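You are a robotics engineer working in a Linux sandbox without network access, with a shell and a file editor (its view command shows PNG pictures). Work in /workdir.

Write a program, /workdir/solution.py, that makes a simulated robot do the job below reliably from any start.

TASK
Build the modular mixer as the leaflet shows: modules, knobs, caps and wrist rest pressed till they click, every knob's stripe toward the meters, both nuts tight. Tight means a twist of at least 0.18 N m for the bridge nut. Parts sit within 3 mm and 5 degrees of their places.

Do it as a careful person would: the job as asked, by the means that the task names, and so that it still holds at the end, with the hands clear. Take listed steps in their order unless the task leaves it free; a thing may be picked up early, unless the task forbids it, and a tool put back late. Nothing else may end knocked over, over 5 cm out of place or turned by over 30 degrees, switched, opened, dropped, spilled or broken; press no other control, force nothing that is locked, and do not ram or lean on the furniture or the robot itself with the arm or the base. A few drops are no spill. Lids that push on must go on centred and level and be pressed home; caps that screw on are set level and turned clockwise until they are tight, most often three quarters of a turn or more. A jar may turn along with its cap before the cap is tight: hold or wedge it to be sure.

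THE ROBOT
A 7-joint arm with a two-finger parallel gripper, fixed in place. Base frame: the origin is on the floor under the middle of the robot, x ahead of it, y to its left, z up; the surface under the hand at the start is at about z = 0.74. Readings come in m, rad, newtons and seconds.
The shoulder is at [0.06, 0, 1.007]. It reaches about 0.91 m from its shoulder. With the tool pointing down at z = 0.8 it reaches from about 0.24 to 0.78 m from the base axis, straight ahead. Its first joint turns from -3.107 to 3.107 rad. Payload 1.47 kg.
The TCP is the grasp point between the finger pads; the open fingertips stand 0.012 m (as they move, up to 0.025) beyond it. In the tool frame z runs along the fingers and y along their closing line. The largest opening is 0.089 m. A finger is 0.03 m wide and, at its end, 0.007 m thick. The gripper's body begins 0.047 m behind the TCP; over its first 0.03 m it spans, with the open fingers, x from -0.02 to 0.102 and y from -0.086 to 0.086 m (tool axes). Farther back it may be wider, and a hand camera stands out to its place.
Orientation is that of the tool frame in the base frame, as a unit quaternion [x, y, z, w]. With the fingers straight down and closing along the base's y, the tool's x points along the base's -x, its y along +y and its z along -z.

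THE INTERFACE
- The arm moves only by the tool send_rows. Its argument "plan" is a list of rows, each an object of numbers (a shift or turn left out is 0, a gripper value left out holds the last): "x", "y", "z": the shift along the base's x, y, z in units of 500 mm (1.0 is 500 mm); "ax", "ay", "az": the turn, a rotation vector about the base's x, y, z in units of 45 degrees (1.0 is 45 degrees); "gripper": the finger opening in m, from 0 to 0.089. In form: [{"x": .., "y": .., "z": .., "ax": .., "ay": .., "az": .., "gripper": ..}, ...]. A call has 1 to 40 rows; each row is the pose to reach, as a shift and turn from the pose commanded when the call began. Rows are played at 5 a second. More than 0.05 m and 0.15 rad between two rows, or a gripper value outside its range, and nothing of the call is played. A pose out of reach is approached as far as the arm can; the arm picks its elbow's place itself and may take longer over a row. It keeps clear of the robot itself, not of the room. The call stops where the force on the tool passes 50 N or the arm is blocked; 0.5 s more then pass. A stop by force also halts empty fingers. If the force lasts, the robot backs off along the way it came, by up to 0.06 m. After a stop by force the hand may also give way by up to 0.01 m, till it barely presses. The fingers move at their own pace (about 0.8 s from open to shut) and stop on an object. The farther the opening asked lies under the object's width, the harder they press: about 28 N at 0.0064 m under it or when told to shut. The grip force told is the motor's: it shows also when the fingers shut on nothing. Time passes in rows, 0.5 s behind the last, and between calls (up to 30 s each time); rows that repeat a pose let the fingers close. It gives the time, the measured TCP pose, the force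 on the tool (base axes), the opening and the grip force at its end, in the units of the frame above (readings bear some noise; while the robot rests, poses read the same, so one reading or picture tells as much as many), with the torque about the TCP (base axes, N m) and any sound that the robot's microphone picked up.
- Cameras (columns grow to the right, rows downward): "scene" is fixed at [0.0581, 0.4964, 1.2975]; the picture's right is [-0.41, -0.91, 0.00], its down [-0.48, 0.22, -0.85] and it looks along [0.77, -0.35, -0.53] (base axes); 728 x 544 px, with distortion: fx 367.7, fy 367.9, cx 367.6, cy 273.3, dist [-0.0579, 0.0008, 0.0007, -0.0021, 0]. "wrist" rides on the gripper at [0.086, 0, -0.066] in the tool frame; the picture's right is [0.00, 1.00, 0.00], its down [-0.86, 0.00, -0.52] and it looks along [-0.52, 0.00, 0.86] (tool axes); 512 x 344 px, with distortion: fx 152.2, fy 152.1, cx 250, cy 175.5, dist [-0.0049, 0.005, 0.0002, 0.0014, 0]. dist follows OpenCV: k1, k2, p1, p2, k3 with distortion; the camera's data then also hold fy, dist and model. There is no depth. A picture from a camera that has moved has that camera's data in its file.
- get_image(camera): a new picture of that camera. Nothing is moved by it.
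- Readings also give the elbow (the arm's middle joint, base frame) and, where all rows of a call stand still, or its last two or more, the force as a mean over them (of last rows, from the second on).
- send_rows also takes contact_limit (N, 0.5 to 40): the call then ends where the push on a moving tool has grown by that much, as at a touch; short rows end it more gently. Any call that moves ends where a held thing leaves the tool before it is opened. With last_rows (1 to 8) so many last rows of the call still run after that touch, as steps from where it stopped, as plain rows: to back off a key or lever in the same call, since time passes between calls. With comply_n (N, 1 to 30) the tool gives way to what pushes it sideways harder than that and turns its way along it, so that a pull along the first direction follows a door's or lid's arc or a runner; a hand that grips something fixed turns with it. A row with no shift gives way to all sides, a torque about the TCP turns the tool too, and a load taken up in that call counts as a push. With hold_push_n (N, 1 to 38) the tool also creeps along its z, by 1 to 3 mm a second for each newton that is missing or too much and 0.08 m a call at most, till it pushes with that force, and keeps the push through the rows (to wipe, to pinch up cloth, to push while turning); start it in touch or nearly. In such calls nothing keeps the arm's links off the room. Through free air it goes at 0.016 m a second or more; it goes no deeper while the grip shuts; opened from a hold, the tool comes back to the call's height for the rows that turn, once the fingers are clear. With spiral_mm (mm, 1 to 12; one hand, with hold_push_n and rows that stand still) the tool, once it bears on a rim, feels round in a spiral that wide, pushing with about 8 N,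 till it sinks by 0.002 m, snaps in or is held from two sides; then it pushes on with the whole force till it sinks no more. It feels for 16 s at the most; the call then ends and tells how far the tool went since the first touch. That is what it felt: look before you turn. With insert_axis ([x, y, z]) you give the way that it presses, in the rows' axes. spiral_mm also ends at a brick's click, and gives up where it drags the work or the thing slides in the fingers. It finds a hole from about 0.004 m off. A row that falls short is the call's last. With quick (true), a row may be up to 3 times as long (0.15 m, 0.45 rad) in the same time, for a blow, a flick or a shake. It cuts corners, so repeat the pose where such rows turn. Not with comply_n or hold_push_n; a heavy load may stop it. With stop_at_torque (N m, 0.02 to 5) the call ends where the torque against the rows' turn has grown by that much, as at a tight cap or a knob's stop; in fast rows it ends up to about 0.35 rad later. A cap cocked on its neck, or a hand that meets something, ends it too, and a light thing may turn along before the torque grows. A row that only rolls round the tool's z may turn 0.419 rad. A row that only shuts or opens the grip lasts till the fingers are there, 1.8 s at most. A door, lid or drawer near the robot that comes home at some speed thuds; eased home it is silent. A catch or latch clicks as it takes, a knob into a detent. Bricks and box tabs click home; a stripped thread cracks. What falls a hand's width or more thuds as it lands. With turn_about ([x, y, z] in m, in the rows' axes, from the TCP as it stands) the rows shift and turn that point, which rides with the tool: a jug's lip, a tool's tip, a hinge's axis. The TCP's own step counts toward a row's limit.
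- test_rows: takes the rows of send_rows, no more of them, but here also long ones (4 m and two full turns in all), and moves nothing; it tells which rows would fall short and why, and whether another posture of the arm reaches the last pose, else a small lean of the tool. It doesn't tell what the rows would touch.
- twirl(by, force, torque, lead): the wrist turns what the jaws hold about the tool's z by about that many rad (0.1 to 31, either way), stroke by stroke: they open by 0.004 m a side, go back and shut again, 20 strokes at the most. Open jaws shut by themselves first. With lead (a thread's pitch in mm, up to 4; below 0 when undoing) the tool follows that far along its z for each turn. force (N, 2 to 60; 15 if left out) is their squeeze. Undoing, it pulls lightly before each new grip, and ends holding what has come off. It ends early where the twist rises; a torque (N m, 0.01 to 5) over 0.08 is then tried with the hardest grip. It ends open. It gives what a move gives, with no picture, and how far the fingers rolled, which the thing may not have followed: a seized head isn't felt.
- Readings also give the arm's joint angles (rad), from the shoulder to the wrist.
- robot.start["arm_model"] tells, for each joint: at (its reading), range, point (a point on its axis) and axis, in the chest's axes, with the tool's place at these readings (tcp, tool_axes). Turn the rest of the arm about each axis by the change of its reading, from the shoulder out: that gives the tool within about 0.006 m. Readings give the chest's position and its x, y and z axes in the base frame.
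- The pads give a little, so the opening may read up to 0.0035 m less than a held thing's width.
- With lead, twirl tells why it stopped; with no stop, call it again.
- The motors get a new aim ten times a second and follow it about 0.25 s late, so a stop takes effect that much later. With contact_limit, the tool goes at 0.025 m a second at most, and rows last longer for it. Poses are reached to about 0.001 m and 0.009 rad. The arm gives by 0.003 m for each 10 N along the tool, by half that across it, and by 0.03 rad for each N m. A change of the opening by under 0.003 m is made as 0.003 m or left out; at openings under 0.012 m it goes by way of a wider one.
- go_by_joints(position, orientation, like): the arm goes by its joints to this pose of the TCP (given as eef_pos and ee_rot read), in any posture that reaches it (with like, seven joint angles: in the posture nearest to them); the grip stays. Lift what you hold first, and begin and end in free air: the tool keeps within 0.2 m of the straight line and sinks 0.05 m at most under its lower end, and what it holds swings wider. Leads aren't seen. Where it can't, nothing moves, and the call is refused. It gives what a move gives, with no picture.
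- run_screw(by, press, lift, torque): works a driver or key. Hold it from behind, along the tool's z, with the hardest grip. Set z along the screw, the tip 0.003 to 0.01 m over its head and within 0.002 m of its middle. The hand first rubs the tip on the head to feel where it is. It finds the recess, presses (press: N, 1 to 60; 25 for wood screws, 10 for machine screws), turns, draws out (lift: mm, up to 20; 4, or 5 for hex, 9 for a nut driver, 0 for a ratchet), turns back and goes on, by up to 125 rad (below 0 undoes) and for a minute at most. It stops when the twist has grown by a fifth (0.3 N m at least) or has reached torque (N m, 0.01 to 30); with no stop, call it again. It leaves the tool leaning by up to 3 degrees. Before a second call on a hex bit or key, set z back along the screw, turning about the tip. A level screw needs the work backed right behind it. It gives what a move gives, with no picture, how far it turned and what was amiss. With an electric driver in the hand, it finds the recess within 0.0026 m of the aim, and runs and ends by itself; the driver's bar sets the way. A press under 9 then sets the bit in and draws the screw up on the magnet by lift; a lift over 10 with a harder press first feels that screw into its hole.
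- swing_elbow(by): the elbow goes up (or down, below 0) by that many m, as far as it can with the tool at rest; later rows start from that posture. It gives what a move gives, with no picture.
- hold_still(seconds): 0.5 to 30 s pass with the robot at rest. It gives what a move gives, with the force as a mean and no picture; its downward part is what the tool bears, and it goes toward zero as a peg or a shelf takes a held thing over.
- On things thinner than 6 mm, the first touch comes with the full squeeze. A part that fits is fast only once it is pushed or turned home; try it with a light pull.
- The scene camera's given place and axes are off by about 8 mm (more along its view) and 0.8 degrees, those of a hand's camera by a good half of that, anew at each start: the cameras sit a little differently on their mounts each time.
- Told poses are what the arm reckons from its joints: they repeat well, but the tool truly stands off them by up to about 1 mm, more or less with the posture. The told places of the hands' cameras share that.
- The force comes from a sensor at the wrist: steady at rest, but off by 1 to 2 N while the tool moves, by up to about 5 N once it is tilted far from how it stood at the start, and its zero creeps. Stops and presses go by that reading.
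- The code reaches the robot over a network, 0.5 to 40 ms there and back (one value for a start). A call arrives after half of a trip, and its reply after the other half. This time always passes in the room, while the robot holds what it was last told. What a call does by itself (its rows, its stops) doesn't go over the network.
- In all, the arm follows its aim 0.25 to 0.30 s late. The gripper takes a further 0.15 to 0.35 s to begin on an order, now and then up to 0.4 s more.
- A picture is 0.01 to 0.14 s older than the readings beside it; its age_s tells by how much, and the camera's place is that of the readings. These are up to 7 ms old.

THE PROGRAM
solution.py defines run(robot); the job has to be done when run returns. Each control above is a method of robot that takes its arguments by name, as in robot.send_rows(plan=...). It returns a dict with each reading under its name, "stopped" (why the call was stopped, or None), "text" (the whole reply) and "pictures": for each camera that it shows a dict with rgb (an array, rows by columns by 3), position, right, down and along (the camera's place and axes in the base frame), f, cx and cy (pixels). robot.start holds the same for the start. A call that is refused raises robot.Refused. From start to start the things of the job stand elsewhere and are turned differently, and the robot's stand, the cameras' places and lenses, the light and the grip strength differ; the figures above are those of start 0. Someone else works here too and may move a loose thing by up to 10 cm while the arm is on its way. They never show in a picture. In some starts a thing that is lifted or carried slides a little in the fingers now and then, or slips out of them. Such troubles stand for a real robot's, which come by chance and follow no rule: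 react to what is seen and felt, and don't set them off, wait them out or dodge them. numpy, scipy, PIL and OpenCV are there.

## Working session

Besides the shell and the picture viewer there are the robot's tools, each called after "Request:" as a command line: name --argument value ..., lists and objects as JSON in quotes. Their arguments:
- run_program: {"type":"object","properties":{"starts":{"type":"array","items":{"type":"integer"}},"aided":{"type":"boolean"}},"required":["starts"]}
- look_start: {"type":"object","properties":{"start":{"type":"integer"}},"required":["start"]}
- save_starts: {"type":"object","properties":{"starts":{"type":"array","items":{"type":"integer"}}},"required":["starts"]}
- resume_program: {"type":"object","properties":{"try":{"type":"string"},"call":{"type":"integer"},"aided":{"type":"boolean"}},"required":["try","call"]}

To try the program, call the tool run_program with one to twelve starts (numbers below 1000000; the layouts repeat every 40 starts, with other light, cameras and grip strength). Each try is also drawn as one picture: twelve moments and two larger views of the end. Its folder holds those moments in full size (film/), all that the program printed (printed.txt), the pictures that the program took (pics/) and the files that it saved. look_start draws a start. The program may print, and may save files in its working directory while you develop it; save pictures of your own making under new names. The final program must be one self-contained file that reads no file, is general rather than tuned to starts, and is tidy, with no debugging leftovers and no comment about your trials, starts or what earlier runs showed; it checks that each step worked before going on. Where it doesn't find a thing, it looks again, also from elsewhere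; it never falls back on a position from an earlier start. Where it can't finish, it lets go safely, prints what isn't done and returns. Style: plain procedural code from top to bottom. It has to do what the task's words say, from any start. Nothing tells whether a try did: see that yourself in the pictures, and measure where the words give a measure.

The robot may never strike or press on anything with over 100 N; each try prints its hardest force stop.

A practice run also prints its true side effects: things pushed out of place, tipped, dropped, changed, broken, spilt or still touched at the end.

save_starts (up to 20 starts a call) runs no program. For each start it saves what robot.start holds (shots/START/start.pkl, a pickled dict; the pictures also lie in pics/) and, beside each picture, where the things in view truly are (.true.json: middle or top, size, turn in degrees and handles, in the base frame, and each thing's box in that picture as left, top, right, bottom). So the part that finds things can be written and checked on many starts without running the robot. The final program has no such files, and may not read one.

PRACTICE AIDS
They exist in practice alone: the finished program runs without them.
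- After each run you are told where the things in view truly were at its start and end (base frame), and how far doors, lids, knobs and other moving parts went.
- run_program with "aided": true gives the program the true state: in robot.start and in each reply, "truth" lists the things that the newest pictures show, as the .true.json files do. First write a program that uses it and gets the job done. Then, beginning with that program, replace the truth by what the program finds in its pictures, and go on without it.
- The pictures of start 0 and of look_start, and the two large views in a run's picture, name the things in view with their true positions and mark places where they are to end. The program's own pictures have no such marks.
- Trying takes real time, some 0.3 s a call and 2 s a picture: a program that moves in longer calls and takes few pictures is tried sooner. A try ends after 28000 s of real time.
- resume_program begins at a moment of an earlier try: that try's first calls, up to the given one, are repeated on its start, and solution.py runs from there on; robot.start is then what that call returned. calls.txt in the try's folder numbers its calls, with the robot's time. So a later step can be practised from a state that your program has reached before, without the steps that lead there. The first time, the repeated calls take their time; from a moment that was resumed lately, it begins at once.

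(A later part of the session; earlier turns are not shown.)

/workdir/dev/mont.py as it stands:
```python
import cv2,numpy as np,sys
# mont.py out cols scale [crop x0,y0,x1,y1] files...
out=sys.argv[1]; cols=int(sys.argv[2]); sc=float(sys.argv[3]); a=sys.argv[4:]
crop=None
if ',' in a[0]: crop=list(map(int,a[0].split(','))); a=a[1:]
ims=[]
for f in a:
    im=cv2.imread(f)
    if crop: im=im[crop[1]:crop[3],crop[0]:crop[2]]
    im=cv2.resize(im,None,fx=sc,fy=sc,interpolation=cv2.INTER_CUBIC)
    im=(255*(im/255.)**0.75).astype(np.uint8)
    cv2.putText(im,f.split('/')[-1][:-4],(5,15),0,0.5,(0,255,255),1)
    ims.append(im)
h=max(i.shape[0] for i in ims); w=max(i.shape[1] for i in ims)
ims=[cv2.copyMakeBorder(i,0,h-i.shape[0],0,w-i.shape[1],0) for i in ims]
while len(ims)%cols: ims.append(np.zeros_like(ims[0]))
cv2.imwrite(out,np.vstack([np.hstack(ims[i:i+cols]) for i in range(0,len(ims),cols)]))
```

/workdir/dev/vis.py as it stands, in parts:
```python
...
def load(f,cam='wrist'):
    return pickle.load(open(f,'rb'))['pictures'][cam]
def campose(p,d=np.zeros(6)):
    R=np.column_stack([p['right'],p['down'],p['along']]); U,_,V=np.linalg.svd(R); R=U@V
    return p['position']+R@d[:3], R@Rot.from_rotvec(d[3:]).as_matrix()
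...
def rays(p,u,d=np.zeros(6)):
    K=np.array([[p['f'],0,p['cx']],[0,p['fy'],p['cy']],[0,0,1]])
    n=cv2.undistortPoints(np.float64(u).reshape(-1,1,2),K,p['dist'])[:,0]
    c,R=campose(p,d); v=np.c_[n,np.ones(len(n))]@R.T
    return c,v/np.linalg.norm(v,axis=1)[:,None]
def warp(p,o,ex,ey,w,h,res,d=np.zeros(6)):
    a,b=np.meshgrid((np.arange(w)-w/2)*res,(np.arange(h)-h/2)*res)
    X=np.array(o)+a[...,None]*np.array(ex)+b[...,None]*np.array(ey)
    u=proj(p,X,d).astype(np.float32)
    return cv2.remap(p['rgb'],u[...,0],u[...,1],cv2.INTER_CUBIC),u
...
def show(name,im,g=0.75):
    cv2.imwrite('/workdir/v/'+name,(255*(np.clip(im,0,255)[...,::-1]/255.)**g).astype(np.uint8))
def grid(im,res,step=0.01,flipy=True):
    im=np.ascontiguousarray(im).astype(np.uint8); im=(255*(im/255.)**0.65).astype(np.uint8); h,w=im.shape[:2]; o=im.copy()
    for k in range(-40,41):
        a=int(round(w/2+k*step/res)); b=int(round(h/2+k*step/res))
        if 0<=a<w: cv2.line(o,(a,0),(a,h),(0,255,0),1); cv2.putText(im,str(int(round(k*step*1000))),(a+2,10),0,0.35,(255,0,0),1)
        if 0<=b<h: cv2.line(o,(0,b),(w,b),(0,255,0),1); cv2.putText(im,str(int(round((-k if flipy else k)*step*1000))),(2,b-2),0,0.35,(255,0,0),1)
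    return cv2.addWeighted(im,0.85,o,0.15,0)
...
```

View /workdir/v/t.png

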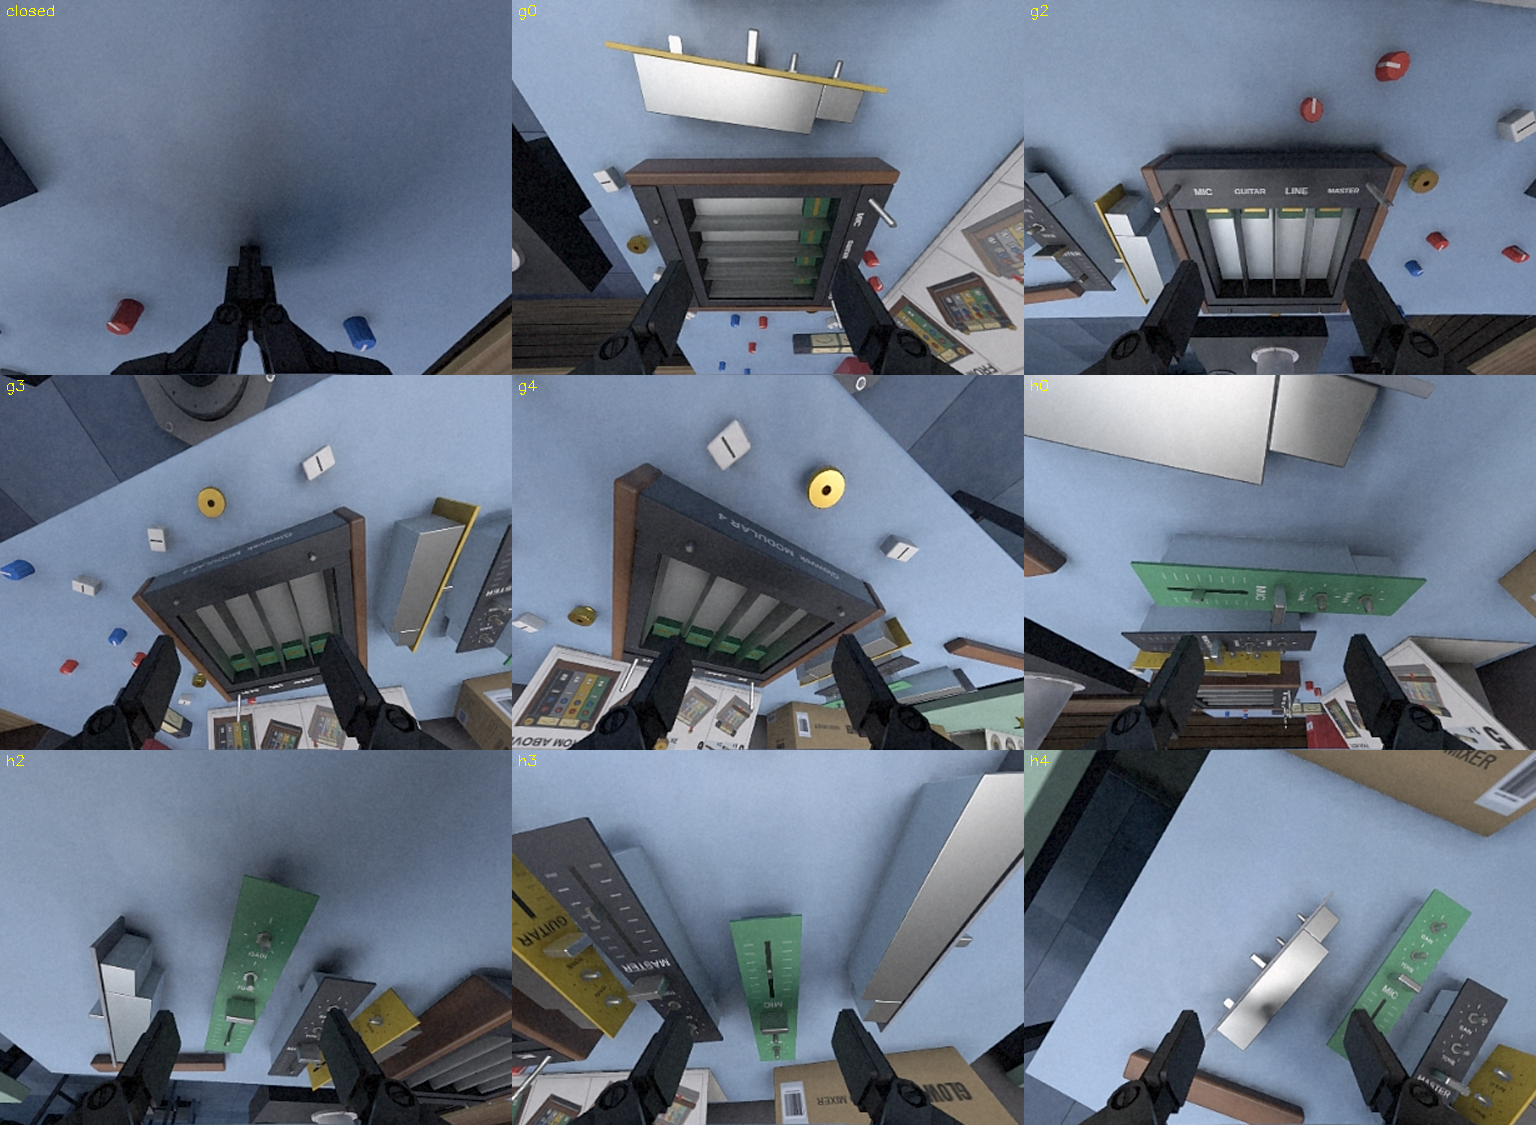

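```bash
cd /workdir
cd dev; cat > m5.py <<'EOF'
from vis import *
import glob
d=np.load('d6.npy')
L=lambda n: load((glob.glob(f'/workdir/runs/00[56]_start6/{n}.pkl'))[0])
def ax(yaw): a=np.radians(yaw); return np.array([np.cos(a),np.sin(a),0]),np.array([-np.sin(a),np.cos(a),0])
r=0.00015; out=[]
for n,c,yaw,z in [('ma',(0.505,0.26),-90,0.777),('mc',(0.505,0.26),-90,0.777),('h1',(0.565,0.341),-95,0.777)]:
    ex,ey=ax(yaw); out.append(grid(warp(L(n),[*c,z],ey,ex,1400,340,r,d)[0],r,flipy=False))
ex,ey=ax(-101); out.append(grid(warp(L('md'),[0.511,0.452,0.779],ey,ex,1400,460,r,d)[0],r,flipy=False))
show('t.png',np.vstack(out),1)
EOF
python3 m5.py
```

```text
(no output)
```

View /workdir/v/t.png

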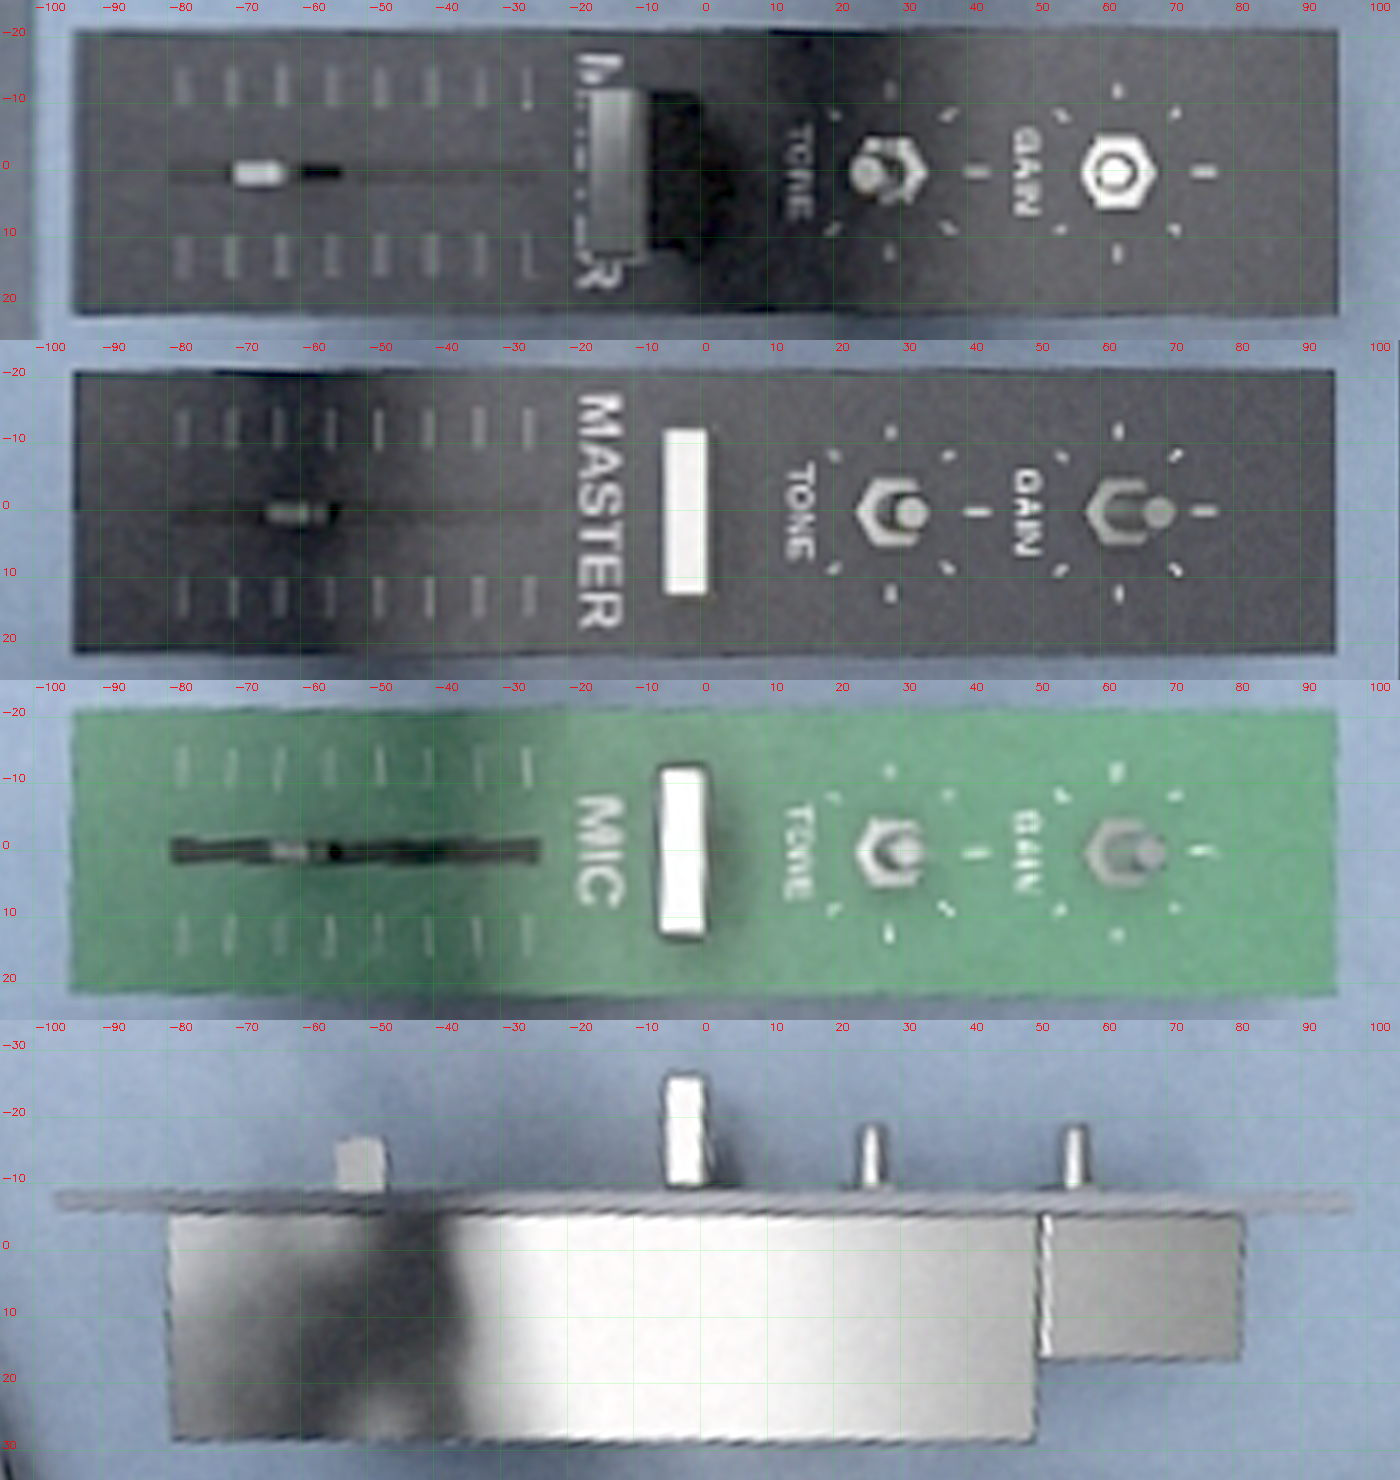

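```bash
cd /workdir/dev; cat > m6.py <<'EOF'
from vis import *
import glob
d=np.load('d6.npy')
L=lambda n: load((glob.glob(f'/workdir/runs/00[56]_start6/{n}.pkl'))[0])
def ax(yaw): a=np.radians(yaw); return np.array([np.cos(a),np.sin(a),0]),np.array([-np.sin(a),np.cos(a),0])
r=0.00016; out=[]
ex,ey=ax(-177); out.append(grid(warp(L('ba'),[0.653,-0.315,0.77],ex,-ey,1500,300,r,d)[0],r))
# rest corners
for n in ('wa',):
    p=L(n)
    for z in (0.752,0.756,0.76):
        us=np.array([[42,628-391],[55,665-391],[375,532-391],[357,482-391]])/1.7+[100,30]
        c,v=rays(p,us,d); X=c+v*((z-c[2])/v[:,2])[:,None]; print(z,X.mean(0),np.linalg.norm(X[1]-X[0]),np.linalg.norm(X[2]-X[1]))
    c0=X.mean(0); e=(X[2]+X[3]-X[0]-X[1]); yaw=np.degrees(np.arctan2(e[1],e[0])); print(yaw)
ex,ey=ax(yaw)
for n in ('wa','wb'): out.append(grid(warp(L(n),[c0[0],c0[1],0.756],ex,-ey,1500,300,r,d)[0],r))
r=0.00013; row=[]
for n,c in [('ka',(0.479,-0.229,0.758)),('ca',(0.334,-0.189,0.756)),('bc',(0.625,-0.23,0.756)),('g4',(0.318,0.005,0.752)),('fa',(0.318,0.005,0.752))]:
    row.append(grid(warp(L(n),c,[1,0,0],[0,-1,0],300,300,r,d)[0],r,0.005))
out.append(np.hstack(row))
show('t.png',np.vstack(out),1)
EOF
python3 m6.py
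```

```text
0.752 [0.35741324 0.44146383 0.752     ] 0.025979665632719556 0.20692947247505394
0.756 [0.35626313 0.4397938  0.756     ] 0.02524305091872239 0.20106229557063562
0.76 [0.35511303 0.43812376 0.76      ] 0.02450643620472515 0.19519511866621733
-80.30577458089655
```

View /workdir/v/t.png

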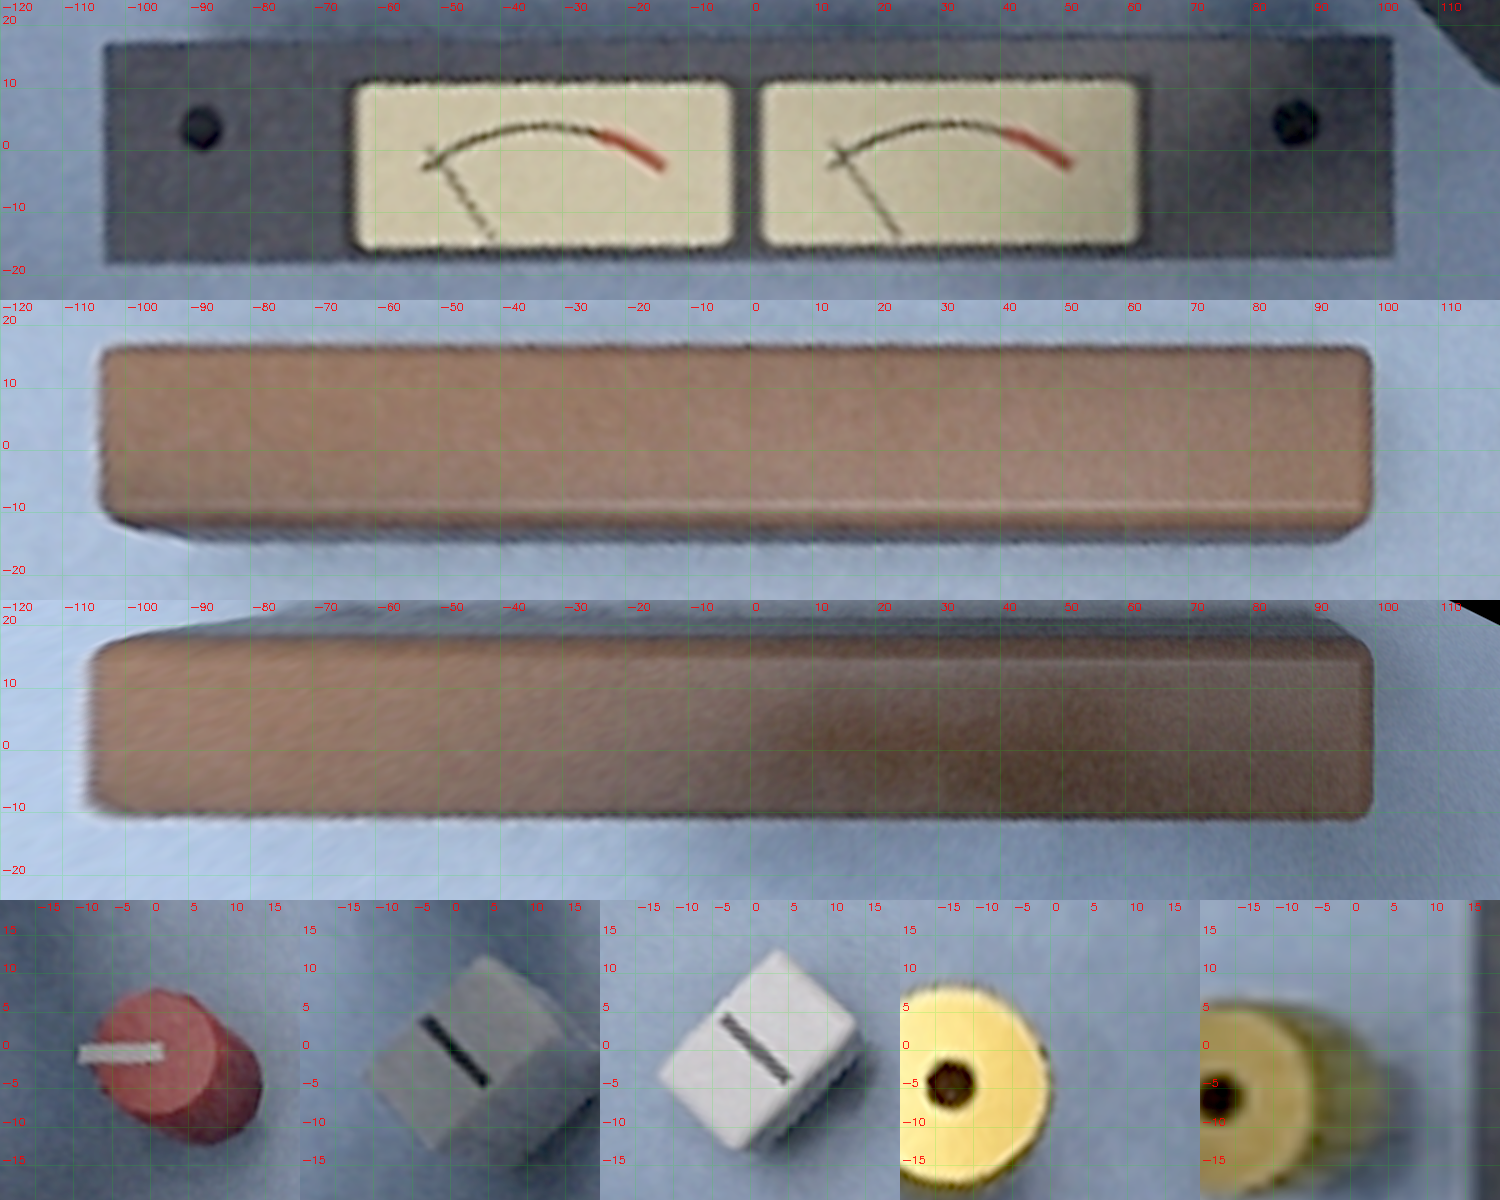

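```bash
cd /workdir
cd dev; cat > m7.py <<'EOF'
from vis import *
import glob
d=np.load('d6.npy')
L=lambda n: load((glob.glob(f'/workdir/runs/00[56]_start6/{n}.pkl'))[0])
def tool(p):
    c,R=campose(p); a=np.arctan2(0.5172,0.8559)
    Rc=np.array([[0,-np.cos(a),-np.sin(a)],[1,0,0],[0,-np.sin(a),np.cos(a)]])
    Rt=R@Rc.T; return c-Rt@np.array([0.0865,0,-0.066]),Rt
r=0.00025; out=[]
for n in ('closed','ka'):
    p=L(n); t,R=tool(p); print(t)
    im=warp(p,t+R@[0.015,0,-0.02],R[:,1],-R[:,2],760,440,r,d)[0]
    out.append(grid((255*(im/255.)**0.7),r))
sc=cv2.imread('/workdir/shots/6/pics/000_scene.png')[...,::-1]
show('t.png',np.hstack(out),1)
EOF
python3 m7.py; ls ../runs/006_start6/film; python3 -c "
import cv2
print(cv2.imread('/workdir/runs/006_start6/film.png').shape, cv2.imread('/workdir/runs/006_start6/film/03_61s.png').shape if 0 else '')"
```

```text
[ 0.50081544 -0.45120986  0.76394194]
[ 0.42573784 -0.22500672  0.76662696]
00_0s.png
01_25s.png
02_37s.png
03_55s.png
04_67s.png
05_84s.png
06_97s.png
07_114s.png
08_134s.png
09_168s.png
10_190s.png
11_222s.png
(1000, 1280, 3) 
```

View /workdir/v/t.png

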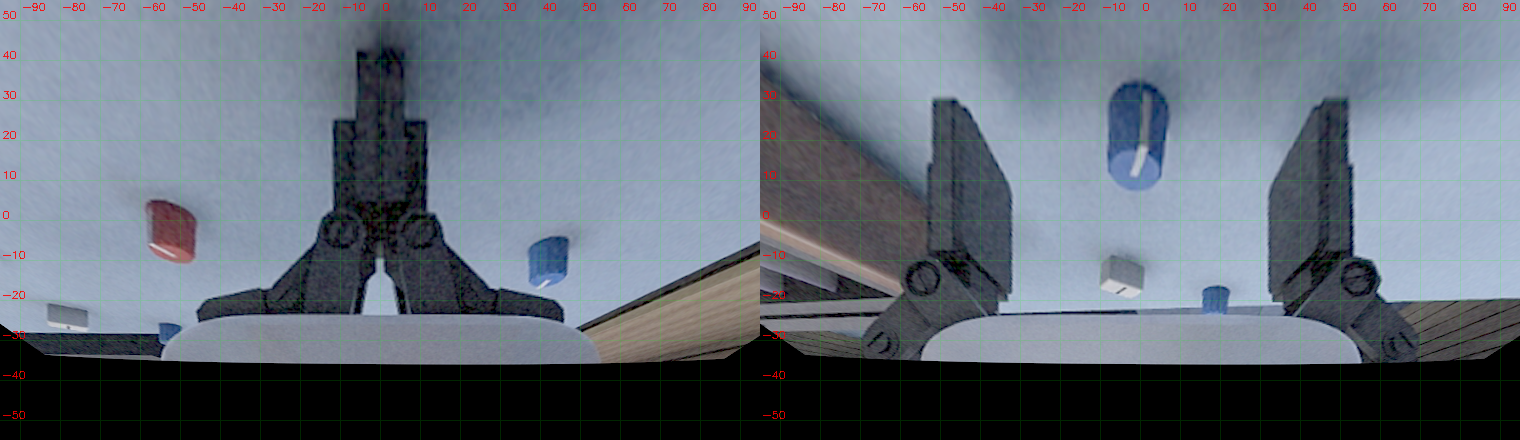

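View /workdir/runs/006_start6/film.png

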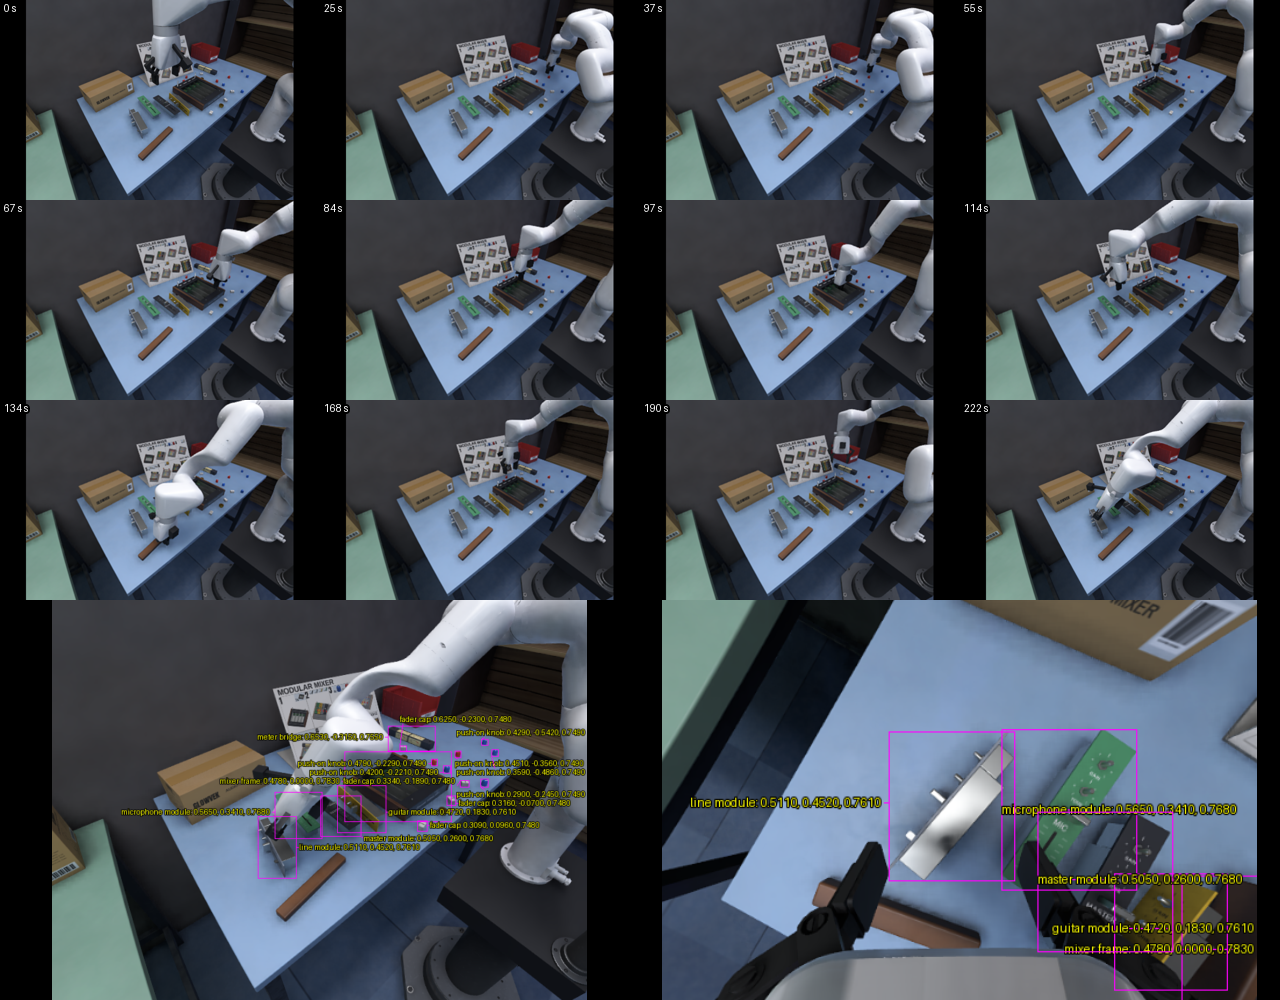

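```bash
cd /workdir
python3 -c "
import pickle,numpy as np
np.set_printoptions(precision=4,suppress=True,linewidth=200)
for s in (0,1,2,7,20,35):
    d=pickle.load(open(f'shots/{s}/start.pkl','rb')); m=d['arm_model']; p=d['pictures']['wrist']
    C=np.array(d['chest axes']).T; R=C@np.array(m['tool_axes']).T
    print(s,R.T@(p['position']-d['eef_pos']),R.T@p['along'],p['f'],p['cx'],p['cy'],p['dist'],p['rgb'].shape,d['pictures']['scene']['rgb'].shape,np.array(m['tcp'])+d['chest position']-d['eef_pos'])
from scipy.spatial.transform import Rotation as Rot
for s in (0,1,35):
    d=pickle.load(open(f'shots/{s}/start.pkl','rb')); m=d['arm_model']
    P=np.array(m['point']+[m['tcp']]);A=np.array(m['axis']+m['tool_axes'])
    for j in range(6,-1,-1):
        R=Rot.from_rotvec(-m['at'][j]*A[j]).as_matrix()
        P[j+1:]=(P[j+1:]-P[j])@R.T+P[j]; A[j+1:]=A[j+1:]@R.T
    print(P.ravel(),A.ravel())
"; python3 dev/mont.py v/t.png 4 0.53 $(for s in 12 13 16 18 19 23 24 27 30 32 33 34 35 38 39 29; do cp shots/$s/pics/000_scene.png /tmp/s$s.png; echo /tmp/s$s.png; done)
```

```text
0 [ 0.087   0.0004 -0.0658] [-0.5175 -0.0005  0.8557] 152.2 250.0 175.5 [-0.0049  0.005   0.0002  0.0014  0.    ] (344, 512, 3) (544, 728, 3) [-0.0002  0.0002 -0.0001]
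1 [ 0.0872  0.0007 -0.0655] [-0.517  0.001  0.856] 152.2 250.0 175.5 [-0.0049  0.005   0.0002  0.0014  0.    ] (344, 512, 3) (544, 728, 3) [ 0.      0.0003 -0.0004]
2 [ 0.0872 -0.0003 -0.0658] [-0.5174 -0.0001  0.8558] 152.2 250.0 175.5 [-0.0049  0.005   0.0002  0.0014  0.    ] (344, 512, 3) (544, 728, 3) [-0.0001 -0.0001  0.0001]
7 [ 0.0865  0.0006 -0.0657] [-0.5172 -0.0002  0.856 ] 152.2 250.0 175.5 [-0.0049  0.005   0.0002  0.0014  0.    ] (344, 512, 3) (544, 728, 3) [ 0.0001  0.0002 -0.0002]
20 [ 0.0869  0.0006 -0.0658] [-0.518  -0.0013  0.8554] 152.2 250.0 175.5 [-0.0049  0.005   0.0002  0.0014  0.    ] (344, 512, 3) (544, 728, 3) [ 0.      0.0003 -0.0003]
35 [ 0.086  -0.0004 -0.066 ] [-0.5183 -0.0002  0.8553] 152.2 250.0 175.5 [-0.0049  0.005   0.0002  0.0014  0.    ] (344, 512, 3) (544, 728, 3) [ 0.     -0.0001  0.0001]
[ 0.06    0.      0.      0.06    0.      0.      0.06    0.      0.293   0.1125 -0.0001  0.293   0.035   0.      0.6355  0.035   0.      0.6355 -0.041   0.      0.7325 -0.0409 -0.      0.8823] [ 0.      0.      1.      0.0001  1.      0.     -0.      0.      1.     -0.      1.     -0.     -0.0001  0.      1.     -0.0001  1.      0.0001 -0.0001 -0.0001  1.     -1.     -0.     -0.0001
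  0.     -1.     -0.0001 -0.0001 -0.0001  1.    ]
[ 0.06    0.      0.      0.06    0.      0.      0.06   -0.      0.2929  0.1125  0.      0.293   0.0349  0.0001  0.6354  0.0349  0.0001  0.6354 -0.0411 -0.      0.7325 -0.0411  0.      0.8823] [ 0.      0.      1.      0.0001  1.      0.     -0.     -0.0001  1.      0.0001  1.      0.      0.      0.      1.      0.0002  1.     -0.0001 -0.      0.0001  1.     -1.      0.     -0.
 -0.     -1.      0.0001 -0.      0.0001  1.    ]
[ 0.06    0.      0.      0.06    0.      0.      0.06    0.      0.293   0.1125  0.      0.293   0.035  -0.      0.6354  0.035  -0.      0.6354 -0.0409  0.      0.7325 -0.0409 -0.      0.8823] [ 0.      0.      1.     -0.      1.      0.      0.0001  0.      1.     -0.      1.     -0.      0.0002  0.      1.     -0.      1.      0.      0.0002  0.      1.     -1.     -0.0001  0.0002
  0.0001 -1.      0.      0.0002  0.      1.    ]
```

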